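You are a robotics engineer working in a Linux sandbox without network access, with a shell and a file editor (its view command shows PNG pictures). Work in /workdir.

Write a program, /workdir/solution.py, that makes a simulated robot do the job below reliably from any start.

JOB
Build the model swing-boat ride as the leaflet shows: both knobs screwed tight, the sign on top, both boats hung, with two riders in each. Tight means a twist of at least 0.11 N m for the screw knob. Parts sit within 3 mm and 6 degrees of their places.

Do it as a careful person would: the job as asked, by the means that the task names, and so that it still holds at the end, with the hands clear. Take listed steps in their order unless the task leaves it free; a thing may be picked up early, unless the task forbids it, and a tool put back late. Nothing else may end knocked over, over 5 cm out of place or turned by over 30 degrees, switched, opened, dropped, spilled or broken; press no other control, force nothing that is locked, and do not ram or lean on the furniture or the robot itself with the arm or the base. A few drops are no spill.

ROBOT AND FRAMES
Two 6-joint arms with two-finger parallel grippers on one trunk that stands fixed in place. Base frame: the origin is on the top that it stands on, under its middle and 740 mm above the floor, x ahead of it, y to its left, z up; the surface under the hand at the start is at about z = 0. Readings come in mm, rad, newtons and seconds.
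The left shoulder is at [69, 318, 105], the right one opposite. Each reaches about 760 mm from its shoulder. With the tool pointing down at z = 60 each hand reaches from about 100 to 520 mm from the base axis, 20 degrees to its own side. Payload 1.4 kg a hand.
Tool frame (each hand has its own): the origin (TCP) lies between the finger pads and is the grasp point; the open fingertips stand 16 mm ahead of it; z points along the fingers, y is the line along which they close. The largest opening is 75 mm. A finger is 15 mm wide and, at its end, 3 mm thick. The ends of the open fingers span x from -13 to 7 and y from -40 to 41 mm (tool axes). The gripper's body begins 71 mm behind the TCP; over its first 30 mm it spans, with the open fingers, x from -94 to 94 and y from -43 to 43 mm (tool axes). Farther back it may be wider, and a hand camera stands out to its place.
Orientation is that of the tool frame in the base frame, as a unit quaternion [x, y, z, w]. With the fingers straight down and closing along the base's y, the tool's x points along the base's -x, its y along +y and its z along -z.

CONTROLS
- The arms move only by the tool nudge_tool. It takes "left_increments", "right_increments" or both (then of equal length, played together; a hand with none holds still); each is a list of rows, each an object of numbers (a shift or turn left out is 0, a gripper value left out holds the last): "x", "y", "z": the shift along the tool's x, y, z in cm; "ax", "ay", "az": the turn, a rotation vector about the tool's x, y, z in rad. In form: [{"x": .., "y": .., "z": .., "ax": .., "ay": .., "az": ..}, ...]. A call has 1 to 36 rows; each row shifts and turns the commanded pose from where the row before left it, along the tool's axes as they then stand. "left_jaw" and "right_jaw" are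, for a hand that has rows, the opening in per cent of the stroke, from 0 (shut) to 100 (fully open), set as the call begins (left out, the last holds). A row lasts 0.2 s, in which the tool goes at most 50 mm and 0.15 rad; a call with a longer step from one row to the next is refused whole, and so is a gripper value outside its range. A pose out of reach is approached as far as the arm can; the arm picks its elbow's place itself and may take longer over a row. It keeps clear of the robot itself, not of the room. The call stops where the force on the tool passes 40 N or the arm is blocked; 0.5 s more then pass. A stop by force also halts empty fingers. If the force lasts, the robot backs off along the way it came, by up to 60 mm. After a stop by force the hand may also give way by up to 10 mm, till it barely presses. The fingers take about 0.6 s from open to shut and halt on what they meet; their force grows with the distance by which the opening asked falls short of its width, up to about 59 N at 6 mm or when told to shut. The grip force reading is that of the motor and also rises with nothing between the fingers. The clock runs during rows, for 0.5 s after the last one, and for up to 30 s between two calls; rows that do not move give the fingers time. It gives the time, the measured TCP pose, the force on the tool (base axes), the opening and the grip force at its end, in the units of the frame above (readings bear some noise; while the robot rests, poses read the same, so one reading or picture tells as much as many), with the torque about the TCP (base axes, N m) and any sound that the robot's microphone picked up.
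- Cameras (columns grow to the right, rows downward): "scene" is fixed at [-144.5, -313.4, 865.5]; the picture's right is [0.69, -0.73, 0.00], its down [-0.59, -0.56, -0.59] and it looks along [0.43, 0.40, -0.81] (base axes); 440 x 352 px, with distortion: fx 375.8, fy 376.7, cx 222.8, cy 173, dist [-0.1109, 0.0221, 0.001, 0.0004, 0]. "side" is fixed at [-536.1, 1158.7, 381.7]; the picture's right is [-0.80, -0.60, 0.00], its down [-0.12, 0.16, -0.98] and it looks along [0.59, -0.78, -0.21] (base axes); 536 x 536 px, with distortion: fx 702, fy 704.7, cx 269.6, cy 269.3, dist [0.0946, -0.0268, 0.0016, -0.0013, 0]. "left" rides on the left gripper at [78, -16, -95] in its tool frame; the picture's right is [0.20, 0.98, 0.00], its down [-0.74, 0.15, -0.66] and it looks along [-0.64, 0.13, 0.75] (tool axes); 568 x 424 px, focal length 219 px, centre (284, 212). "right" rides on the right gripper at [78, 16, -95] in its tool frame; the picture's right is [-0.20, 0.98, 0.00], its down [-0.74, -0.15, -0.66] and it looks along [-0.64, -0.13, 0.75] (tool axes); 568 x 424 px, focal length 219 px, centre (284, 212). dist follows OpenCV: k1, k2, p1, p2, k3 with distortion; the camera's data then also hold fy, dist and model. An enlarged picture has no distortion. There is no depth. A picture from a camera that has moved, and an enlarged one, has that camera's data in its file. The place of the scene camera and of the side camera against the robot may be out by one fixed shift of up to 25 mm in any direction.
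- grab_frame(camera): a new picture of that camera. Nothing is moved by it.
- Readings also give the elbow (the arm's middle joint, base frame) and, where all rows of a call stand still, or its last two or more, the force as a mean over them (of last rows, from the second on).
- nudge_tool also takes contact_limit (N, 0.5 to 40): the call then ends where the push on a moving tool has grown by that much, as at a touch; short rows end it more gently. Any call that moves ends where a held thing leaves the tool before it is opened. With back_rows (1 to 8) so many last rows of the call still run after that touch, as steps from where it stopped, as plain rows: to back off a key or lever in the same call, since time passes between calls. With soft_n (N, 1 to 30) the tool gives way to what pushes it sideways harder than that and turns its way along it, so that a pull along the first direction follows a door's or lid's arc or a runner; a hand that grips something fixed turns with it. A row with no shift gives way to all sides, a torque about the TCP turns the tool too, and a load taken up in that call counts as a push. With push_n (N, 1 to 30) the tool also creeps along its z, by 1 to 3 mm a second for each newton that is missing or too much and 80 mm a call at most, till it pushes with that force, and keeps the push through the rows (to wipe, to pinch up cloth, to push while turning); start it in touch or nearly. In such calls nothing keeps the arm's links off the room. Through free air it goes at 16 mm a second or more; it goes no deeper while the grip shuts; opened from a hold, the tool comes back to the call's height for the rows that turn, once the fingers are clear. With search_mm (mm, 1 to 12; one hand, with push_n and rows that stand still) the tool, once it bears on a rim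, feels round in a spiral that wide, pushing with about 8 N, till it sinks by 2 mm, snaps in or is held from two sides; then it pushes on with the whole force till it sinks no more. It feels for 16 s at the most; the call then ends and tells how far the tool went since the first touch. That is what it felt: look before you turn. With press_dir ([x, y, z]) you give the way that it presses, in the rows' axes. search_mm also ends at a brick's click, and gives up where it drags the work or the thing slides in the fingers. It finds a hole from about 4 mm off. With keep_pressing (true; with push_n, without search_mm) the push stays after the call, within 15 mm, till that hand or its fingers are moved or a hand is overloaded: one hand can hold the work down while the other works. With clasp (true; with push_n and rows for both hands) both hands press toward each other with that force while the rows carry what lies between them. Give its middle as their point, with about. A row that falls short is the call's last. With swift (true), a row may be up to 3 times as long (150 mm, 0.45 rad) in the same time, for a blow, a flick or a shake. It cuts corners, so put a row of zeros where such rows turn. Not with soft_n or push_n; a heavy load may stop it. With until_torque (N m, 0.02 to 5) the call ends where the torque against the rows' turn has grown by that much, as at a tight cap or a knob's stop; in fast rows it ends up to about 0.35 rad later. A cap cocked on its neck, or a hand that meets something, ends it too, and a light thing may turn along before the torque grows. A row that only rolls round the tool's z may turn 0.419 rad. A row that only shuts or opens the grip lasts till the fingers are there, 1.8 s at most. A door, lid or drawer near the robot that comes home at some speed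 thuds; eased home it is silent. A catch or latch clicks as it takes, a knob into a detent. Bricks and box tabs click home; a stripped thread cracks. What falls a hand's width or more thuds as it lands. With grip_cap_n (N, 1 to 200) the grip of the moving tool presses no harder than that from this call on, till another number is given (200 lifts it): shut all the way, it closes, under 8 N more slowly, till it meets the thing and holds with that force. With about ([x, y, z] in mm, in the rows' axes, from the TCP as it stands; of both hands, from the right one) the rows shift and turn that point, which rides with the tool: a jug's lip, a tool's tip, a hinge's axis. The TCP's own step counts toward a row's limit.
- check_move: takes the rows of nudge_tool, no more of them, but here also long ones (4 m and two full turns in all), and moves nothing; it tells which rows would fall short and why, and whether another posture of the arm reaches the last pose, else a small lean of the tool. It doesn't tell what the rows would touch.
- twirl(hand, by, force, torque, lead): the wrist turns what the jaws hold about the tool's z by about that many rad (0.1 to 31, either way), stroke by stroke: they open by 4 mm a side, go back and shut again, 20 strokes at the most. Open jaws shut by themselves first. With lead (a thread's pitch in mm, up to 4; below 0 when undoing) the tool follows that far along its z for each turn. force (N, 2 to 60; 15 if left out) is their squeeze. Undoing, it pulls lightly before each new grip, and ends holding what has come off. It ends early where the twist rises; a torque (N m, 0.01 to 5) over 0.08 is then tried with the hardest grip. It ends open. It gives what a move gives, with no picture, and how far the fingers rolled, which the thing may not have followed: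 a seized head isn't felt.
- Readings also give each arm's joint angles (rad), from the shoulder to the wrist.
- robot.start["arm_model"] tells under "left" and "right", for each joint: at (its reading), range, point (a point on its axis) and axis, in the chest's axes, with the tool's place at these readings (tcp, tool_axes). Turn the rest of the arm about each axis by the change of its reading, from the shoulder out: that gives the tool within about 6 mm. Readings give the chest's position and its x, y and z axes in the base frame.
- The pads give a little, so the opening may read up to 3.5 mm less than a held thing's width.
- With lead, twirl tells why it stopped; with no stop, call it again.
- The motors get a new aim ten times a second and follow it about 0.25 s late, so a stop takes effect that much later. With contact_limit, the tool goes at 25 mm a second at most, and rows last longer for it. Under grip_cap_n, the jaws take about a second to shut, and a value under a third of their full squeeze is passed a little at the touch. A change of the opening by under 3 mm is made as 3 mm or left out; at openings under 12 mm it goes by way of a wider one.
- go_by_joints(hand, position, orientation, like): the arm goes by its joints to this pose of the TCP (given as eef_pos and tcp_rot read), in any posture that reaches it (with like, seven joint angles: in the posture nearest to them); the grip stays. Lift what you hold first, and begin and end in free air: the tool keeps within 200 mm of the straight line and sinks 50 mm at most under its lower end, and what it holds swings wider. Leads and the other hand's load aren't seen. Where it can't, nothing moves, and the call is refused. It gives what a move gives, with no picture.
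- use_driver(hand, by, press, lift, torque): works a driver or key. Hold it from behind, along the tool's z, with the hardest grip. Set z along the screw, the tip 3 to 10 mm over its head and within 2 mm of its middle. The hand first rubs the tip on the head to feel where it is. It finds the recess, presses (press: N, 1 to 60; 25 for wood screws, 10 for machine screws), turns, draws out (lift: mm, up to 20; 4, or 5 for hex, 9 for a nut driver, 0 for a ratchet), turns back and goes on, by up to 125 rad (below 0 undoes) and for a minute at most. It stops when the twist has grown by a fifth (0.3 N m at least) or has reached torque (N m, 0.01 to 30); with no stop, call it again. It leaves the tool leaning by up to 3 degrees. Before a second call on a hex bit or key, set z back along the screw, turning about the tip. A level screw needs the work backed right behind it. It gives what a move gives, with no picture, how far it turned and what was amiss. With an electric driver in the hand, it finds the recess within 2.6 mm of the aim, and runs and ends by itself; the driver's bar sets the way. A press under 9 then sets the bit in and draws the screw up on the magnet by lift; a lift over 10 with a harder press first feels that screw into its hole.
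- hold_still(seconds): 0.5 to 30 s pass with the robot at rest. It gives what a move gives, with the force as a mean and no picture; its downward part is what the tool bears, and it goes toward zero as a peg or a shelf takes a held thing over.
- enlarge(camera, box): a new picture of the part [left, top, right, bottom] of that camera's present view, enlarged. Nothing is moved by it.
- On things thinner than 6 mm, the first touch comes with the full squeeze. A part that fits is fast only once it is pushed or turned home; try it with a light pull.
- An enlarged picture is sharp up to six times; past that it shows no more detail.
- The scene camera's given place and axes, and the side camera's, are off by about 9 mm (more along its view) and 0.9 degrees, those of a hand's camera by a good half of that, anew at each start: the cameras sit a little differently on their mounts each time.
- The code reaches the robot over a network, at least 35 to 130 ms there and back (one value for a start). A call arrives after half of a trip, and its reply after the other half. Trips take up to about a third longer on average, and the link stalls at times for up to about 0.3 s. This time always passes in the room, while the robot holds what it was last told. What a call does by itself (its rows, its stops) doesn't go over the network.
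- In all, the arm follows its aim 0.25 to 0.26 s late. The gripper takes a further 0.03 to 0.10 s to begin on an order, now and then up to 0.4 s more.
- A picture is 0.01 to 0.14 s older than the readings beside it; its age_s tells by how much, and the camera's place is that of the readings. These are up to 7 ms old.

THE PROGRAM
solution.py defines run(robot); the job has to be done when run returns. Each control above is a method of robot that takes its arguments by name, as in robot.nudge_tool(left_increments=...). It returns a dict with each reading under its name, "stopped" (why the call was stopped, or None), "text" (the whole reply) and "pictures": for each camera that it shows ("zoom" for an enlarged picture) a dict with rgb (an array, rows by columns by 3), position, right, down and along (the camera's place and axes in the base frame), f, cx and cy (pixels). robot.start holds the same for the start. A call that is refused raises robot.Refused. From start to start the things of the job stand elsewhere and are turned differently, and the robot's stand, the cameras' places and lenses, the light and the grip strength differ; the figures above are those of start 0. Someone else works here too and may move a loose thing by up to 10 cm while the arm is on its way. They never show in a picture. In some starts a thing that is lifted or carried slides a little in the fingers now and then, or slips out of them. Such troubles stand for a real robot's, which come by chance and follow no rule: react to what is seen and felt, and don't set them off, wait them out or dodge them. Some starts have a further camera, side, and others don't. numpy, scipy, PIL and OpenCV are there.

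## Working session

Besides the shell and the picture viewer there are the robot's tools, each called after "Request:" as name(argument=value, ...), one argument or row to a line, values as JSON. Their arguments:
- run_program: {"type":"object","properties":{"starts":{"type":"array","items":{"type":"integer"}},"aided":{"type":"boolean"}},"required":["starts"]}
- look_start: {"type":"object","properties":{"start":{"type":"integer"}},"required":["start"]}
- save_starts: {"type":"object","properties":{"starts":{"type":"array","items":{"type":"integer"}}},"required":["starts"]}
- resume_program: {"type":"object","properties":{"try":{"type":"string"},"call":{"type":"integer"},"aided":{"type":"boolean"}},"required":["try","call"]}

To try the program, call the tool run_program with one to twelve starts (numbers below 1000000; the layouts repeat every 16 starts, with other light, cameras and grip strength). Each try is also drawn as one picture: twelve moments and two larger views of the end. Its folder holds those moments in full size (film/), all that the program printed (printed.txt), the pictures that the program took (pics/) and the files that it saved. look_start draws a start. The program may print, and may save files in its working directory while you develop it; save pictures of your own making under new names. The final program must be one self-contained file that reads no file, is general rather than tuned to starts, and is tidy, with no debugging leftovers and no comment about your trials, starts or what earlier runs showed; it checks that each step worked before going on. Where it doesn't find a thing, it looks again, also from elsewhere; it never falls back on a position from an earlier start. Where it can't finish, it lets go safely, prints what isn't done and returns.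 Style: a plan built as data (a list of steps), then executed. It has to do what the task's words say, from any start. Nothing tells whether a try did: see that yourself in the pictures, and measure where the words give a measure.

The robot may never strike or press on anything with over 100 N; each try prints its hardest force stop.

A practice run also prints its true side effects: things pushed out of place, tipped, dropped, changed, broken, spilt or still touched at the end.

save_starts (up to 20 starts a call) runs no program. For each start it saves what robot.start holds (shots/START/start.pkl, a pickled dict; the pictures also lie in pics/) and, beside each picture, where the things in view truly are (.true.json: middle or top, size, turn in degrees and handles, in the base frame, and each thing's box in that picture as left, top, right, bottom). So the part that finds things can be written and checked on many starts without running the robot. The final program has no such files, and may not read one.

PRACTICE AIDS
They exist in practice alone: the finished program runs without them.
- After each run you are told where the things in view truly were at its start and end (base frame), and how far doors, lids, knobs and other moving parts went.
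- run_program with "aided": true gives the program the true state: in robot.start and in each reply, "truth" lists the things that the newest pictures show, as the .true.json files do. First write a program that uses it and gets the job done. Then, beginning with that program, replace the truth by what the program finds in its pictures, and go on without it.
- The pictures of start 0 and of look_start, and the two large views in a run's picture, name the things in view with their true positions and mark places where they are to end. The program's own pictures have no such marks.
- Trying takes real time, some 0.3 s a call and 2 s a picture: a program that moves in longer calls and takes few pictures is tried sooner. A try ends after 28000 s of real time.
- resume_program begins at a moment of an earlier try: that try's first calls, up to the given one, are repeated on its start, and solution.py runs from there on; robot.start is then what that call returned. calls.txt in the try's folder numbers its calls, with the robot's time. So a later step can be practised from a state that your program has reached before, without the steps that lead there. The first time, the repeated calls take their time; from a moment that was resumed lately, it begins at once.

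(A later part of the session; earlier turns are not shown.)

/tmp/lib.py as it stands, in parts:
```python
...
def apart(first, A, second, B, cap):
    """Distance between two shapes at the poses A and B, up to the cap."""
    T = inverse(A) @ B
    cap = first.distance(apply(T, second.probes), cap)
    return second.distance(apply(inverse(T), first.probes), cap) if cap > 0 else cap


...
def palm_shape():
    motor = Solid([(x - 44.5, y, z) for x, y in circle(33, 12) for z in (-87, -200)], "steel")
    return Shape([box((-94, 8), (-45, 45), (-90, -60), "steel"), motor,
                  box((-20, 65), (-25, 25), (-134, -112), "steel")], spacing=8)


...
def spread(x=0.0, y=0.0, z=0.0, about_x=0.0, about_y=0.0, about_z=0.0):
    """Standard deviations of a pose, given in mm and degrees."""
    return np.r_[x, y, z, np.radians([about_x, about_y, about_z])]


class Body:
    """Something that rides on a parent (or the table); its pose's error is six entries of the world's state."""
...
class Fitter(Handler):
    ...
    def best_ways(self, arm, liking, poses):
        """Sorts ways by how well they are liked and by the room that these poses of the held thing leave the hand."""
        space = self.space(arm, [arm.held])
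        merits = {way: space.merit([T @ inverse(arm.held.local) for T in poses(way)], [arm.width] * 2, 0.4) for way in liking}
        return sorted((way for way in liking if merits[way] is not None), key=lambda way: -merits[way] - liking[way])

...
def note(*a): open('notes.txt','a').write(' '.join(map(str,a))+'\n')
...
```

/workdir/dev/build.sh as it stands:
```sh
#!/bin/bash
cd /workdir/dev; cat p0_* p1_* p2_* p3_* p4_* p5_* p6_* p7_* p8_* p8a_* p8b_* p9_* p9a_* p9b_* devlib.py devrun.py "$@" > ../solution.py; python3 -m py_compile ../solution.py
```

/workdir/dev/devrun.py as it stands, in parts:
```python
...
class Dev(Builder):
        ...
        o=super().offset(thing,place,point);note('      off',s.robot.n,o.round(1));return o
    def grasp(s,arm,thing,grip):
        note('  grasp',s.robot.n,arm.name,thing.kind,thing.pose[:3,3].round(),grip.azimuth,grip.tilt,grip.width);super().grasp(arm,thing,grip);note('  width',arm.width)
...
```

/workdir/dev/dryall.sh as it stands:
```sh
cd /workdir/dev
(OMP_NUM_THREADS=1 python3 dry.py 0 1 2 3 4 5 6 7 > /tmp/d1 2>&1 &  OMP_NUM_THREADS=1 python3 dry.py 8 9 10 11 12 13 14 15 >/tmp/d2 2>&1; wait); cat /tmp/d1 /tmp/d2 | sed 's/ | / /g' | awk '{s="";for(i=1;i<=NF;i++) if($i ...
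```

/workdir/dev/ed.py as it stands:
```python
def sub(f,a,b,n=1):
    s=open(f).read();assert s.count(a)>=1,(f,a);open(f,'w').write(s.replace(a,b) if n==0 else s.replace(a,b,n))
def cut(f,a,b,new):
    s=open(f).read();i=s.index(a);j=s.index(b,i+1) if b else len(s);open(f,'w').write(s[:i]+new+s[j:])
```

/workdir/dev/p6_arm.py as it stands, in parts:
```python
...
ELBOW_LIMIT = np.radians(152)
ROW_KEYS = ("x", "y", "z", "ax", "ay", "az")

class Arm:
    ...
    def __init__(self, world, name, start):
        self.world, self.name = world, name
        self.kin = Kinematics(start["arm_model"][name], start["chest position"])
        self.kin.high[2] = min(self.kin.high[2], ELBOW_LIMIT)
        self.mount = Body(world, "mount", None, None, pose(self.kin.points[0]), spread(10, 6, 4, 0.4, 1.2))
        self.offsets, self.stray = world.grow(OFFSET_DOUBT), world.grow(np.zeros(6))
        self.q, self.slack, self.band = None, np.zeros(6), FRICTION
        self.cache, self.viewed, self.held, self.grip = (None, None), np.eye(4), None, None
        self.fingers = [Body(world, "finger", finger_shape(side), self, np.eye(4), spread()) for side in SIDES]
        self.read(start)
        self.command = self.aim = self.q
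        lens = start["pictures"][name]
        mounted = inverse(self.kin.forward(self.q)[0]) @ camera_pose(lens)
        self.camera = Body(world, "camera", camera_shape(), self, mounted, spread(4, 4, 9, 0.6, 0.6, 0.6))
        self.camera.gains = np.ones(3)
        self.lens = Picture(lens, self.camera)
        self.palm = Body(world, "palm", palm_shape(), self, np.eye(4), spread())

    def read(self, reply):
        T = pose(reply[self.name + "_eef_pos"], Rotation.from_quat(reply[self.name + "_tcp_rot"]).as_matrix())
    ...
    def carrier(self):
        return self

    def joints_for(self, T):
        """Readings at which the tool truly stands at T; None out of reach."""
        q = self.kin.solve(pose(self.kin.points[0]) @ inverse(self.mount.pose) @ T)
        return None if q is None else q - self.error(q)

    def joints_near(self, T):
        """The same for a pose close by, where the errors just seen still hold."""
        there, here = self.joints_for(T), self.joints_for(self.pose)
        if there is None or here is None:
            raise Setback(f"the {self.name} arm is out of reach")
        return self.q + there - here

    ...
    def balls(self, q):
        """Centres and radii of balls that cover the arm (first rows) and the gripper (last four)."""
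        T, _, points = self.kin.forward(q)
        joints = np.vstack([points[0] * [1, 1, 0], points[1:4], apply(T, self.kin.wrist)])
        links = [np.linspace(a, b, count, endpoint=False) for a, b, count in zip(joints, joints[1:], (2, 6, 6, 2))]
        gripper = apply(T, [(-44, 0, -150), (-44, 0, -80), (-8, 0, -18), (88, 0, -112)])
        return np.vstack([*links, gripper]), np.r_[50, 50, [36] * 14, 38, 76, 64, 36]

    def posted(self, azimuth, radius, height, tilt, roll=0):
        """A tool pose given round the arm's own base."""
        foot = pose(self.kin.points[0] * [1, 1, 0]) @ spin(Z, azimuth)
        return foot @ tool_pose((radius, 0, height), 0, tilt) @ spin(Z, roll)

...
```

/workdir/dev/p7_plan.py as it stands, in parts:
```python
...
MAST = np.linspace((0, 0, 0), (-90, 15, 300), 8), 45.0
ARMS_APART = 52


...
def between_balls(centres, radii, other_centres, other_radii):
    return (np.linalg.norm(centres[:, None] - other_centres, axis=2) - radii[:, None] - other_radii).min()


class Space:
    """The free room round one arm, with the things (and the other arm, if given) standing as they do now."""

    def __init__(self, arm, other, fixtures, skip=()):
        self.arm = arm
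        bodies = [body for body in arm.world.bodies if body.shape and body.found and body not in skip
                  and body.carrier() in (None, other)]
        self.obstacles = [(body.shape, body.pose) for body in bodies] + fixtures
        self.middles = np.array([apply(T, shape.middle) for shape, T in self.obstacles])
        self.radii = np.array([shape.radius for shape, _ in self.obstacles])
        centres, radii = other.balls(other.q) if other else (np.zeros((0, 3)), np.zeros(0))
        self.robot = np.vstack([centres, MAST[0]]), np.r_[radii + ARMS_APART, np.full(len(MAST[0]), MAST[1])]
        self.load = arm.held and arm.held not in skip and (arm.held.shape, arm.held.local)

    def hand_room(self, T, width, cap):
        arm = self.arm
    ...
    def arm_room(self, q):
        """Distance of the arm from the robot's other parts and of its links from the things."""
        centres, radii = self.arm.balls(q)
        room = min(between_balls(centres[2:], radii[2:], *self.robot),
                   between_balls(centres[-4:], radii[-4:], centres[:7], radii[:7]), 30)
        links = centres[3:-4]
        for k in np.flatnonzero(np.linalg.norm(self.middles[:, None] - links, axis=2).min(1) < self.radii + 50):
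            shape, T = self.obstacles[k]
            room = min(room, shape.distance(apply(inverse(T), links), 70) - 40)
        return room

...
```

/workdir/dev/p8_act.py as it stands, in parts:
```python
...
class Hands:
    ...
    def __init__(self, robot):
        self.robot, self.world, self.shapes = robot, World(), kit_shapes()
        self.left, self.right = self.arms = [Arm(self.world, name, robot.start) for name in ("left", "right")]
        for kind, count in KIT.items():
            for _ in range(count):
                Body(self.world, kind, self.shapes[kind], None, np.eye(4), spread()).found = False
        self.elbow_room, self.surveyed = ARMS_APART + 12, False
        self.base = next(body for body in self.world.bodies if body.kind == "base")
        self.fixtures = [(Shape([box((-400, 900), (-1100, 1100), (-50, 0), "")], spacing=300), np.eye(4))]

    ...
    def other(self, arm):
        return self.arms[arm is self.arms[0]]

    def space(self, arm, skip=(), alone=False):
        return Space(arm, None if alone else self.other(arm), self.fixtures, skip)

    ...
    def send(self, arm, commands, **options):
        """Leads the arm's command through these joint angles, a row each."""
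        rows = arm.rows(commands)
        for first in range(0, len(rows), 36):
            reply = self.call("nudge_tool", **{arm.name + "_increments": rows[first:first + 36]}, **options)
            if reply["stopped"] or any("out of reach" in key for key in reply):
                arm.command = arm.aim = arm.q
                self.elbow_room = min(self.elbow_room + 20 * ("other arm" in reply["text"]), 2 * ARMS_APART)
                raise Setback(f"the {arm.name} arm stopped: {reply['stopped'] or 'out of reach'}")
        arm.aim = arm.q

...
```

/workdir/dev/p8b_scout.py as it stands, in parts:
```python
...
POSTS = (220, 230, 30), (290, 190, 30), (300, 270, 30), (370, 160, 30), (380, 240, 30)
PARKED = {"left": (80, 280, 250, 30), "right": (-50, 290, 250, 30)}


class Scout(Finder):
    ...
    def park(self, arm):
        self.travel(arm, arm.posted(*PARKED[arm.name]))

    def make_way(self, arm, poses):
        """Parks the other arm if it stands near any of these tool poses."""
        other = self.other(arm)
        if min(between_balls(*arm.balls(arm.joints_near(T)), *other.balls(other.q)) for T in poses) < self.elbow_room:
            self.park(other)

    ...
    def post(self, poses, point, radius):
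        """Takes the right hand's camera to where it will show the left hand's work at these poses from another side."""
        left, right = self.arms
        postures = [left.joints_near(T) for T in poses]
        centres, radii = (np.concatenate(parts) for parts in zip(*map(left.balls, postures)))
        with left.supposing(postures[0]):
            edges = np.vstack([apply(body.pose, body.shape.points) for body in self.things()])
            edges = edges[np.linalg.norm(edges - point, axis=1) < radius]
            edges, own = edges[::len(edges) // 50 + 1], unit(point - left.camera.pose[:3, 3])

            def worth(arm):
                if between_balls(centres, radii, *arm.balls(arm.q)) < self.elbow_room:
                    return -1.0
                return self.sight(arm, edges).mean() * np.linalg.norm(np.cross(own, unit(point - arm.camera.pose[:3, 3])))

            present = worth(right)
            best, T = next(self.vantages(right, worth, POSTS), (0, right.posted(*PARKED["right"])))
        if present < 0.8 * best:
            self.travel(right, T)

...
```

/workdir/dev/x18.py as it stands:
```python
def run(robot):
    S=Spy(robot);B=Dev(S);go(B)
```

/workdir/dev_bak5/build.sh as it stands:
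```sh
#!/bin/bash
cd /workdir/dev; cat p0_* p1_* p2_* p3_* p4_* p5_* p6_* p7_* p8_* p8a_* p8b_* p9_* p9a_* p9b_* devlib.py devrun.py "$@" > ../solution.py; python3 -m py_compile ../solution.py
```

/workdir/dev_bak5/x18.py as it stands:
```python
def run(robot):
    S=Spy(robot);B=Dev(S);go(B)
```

View /tmp/m.png

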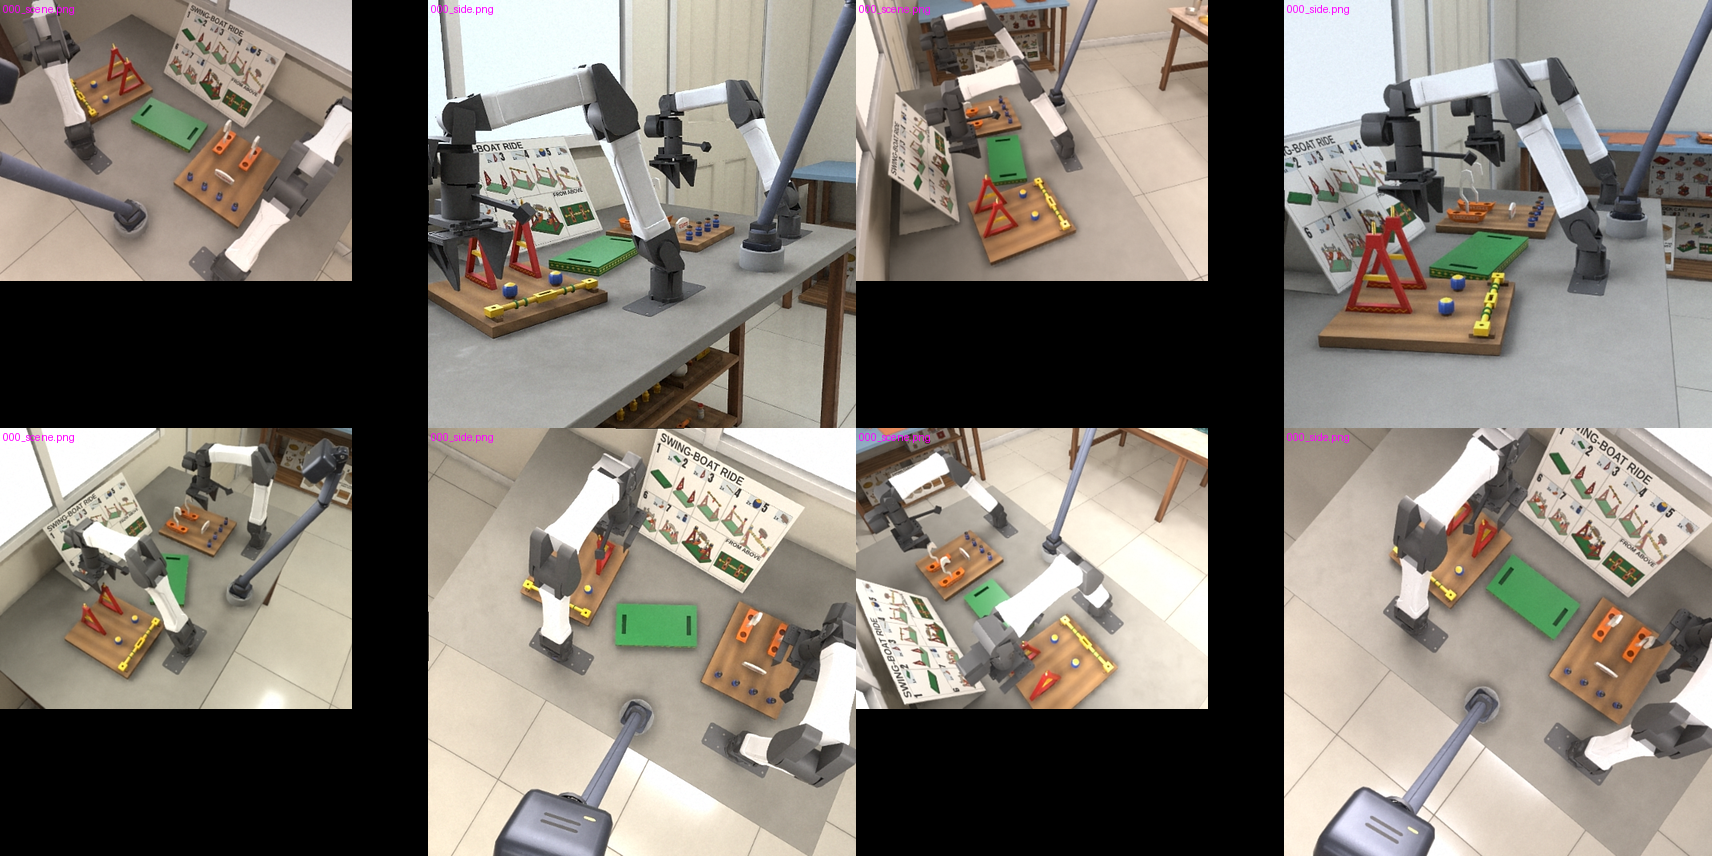

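```bash
cd /workdir/dev; grep -n "ARMS_APART\|elbow_room\|PARKED\|balls(" p*.py | cut -c1-170; cat > /tmp/e.py <<'E'
exec(open('/workdir/dev/ed.py').read())
sub('p6_arm.py','''ROW_KEYS =''','''PARKED = {"left": (80, 280, 250, 30), "right": (-60, 300, 250, 30)}
ROW_KEYS =''')
sub('p6_arm.py','''        self.palm = Body(world, "palm", palm_shape(), self, np.eye(4), spread())
''','''        self.palm = Body(world, "palm", palm_shape(), self, np.eye(4), spread())
        self.parked = self.posted(*PARKED[name])
''')
sub('p6_arm.py','''    def posted(self''','''    def berth(self, q):
        """The same balls, as wide as the robot keeps its two arms apart."""
        centres, radii = self.balls(q)
        return centres, np.r_[radii[:-4] + 26, radii[-4:] + 10]

    def posted(self''')
sub('p7_plan.py','ARMS_APART = 52\n','')
sub('p7_plan.py','''    """The free room round one arm, with the things (and the other arm, if given) standing as they do now."""

    def __init__(self, arm, other, fixtures, skip=()):
        self.arm = arm
        bodies = [body for body in arm.world.bodies if body.shape and body.found and body not in skip
                  and body.carrier() in (None, other)]
''','''    """The free room round one arm, with the things standing as they do now and the other arm as it is or parked."""

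    def __init__(self, arm, other, fixtures, skip, parked):
        self.arm, self.other = arm, other.berth(other.joints_for(other.parked) if parked else other.q)
        bodies = [body for body in arm.world.bodies if body.shape and body.found and body not in skip
                  and body.carrier() in (None, None if parked else other)]
''')
cut('p7_plan.py','        centres, radii = other.balls(other.q) if other','        self.load =','')
sub('p7_plan.py','''        room = min(between_balls(centres[2:], radii[2:], *self.robot),
''','''        room = min(between_balls(*self.arm.berth(q), *self.other), between_balls(centres[2:], radii[2:], *MAST),
''')
sub('p8_act.py','self.elbow_room, self.surveyed = ARMS_APART + 12, False','self.elbow_room, self.surveyed = 12, False')
sub('p8_act.py','2 * ARMS_APART)','52)')
sub('p8_act.py','''skip=(), alone=False):
        return Space(arm, None if alone else self.other(arm), self.fixtures, skip)''','''skip=(), parked=False):
        return Space(arm, self.other(arm), self.fixtures, skip, parked)''')
sub('p8b_scout.py','PARKED = {"left": (80, 280, 250, 30), "right": (-50, 290, 250, 30)}\n','')
sub('p8b_scout.py','arm.posted(*PARKED[arm.name])','arm.parked')
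sub('p8b_scout.py','right.posted(*PARKED["right"])','right.parked')
sub('p8b_scout.py','between_balls(*arm.balls(arm.joints_near(T)), *other.balls(other.q))','between_balls(*arm.berth(arm.joints_near(T)), *other.berth(other.q))')
sub('p8b_scout.py','map(left.balls, postures)','map(left.berth, postures)')
sub('p8b_scout.py','*arm.balls(arm.q))','*arm.berth(arm.q))')
E
python3 /tmp/e.py; bash dryall.sh
```

```text
p6_arm.py:125:    def balls(self, q):
p7_plan.py:6:ARMS_APART = 52
p7_plan.py:44:def between_balls(centres, radii, other_centres, other_radii):
p7_plan.py:58:        centres, radii = other.balls(other.q) if other else (np.zeros((0, 3)), np.zeros(0))
p7_plan.py:59:        self.robot = np.vstack([centres, MAST[0]]), np.r_[radii + ARMS_APART, np.full(len(MAST[0]), MAST[1])]
p7_plan.py:77:        centres, radii = self.arm.balls(q)
p7_plan.py:78:        room = min(between_balls(centres[2:], radii[2:], *self.robot),
p7_plan.py:79:                   between_balls(centres[-4:], radii[-4:], centres[:7], radii[:7]), 30)
p8_act.py:18:        self.elbow_room, self.surveyed = ARMS_APART + 12, False
p8_act.py:52:                self.elbow_room = min(self.elbow_room + 20 * ("other arm" in reply["text"]), 2 * ARMS_APART)
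p8b_scout.py:7:PARKED = {"left": (80, 280, 250, 30), "right": (-50, 290, 250, 30)}
p8b_scout.py:23:        self.travel(arm, arm.posted(*PARKED[arm.name]))
p8b_scout.py:28:        if min(between_balls(*arm.balls(arm.joints_near(T)), *other.balls(other.q)) for T in poses) < self.elbow_room:
p8b_scout.py:82:                if between_balls(centres, radii, *arm.balls(arm.q)) < self.elbow_room:
p8b_scout.py:87:            best, T = next(self.vantages(right, worth, POSTS), (0, right.posted(*PARKED["right"])))
 0 (305, 35) (287, 48) moved 19 13 sw120t40 sw100t40 Lboa/t40 Lboa/t65 Lrid/t0 Lrid/t-5 Lrid/t-5 Rrid/t0 Lrid/t-10 510 39
 1 (216, 17) (224, 44) moved 10 25 sw110t35 sw70t35 Lboa/t40 Lboa/t35 Lrid/t0 Lrid/t-5 Lrid/t0 Lrid/t-10 486 33
 2 (355, 40) (296, 48) moved 73 1 sw120t45 sw100t35 Lboa/t65 Rboa/t20 Lboa/t50 Lrid/t-5 Lrid/t-15 Rrid/t0 Lrid/t0 Rrid/t0 Lrid/t-5 576 38
 3 (293, 25) (278, 48) moved 16 21 sw120t40 sw90t30 Lboa/t40 Lboa/t65 Lrid/t0 Lrid/t-5 Lrid/t-5 Lrid/t-15 487 37
 4 (254, 29) (268, 48) moved 16 21 sw120t40 sw90t30 Lboa/t40 Lboa/t60 Lrid/t0 Lrid/t-5 Lrid/t-5 Lrid/t-15 485 32
 5 (239, 0) (272, 47) moved 35 45 sw120t40 sw90t30 Lboa/t35 Lboa/t40 Lrid/t0 Lrid/t-5 Lrid/t0 Lrid/t-10 481 32
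 6 (245, 17) (271, 48) moved 28 29 sw120t40 sw90t30 Lboa/t50 Rboa/t20 Lboa/t40 Lrid/t0 Lrid/t-5 Lrid/t-15 Rrid/t0 Lrid/t-10 544 33
 7 (248, 25) (264, 48) moved 17 21 sw120t40 sw90t30 Lboa/t40 Lboa/t45 Lrid/t0 Lrid/t-5 Lrid/t0 Lrid/t-10 481 30
 8 (208, 35) (259, 46) moved 64 21 sw120t40 sw90t40 Lboa/t35 Lboa/t60 Lrid/t0 Lrid/t-5 Lrid/t-5 Lrid/t-15 485 35
 9 (265, 34) (275, 47) moved 10 13 sw120t40 sw90t30 Lboa/t45 Lboa/t65 Lrid/t0 Lrid/t-5 Lrid/t-5 Rrid/t0 Lrid/t-10 514 32
 10 (266, 23) (267, 48) moved 15 21 sw120t40 sw90t30 Lboa/t40 Lboa/t40 Lrid/t0 Lrid/t-5 Lrid/t0 Lrid/t-5 481 31
 11 (266, 7) (272, 46) moved 11 41 sw110t35 sw90t30 Lboa/t35 Lboa/t40 Lrid/t0 Lrid/t-5 Lrid/t0 Lrid/t-10 481 31
 12 (314, 25) (281, 48) moved 34 21 sw120t40 sw90t30 Lboa/t50 Rboa/t20 Lboa/t20 Lrid/t0 Lrid/t-5 Lrid/t-10 Rrid/t0 Lrid/t-5 554 33
 13 (228, -2) (250, 45) moved 24 49 sw110t35 sw80t30 Lboa/t35 Lboa/t45 Lrid/t0 Lrid/t-5 Lrid/t0 Lrid/t-10 483 30
 14 (291, 29) (283, 47) moved 8 17 sw120t45 sw90t25 Lboa/t35 Lboa/t60 Lrid/t0 Lrid/t-5 Lrid/t-5 Lrid/t-10 483 32
 15 (304, 73) (287, 47) moved 18 -27 sw120t45 sw90t25 Lboa/t65 Rboa/t20 Lboa/t55 Lrid/t-5 Rrid/t0 Lrid/t-5 Rrid/t0 Lrid/t0 Rrid/t0 Lrid/t-5 602 39
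```

```bash
cd /workdir/dev; python3 - <<'E'
s=open('devrun.py').read()
s=s.replace("    def grasp(s","    def best_ways(s,*a):\n        w=super().best_ways(*a);note('  ways',len(w),w[:5]);return w\n    def grasp(s",1)
open('devrun.py','w').write(s)
E
./build.sh x18.py
```

```text
(no output)
```

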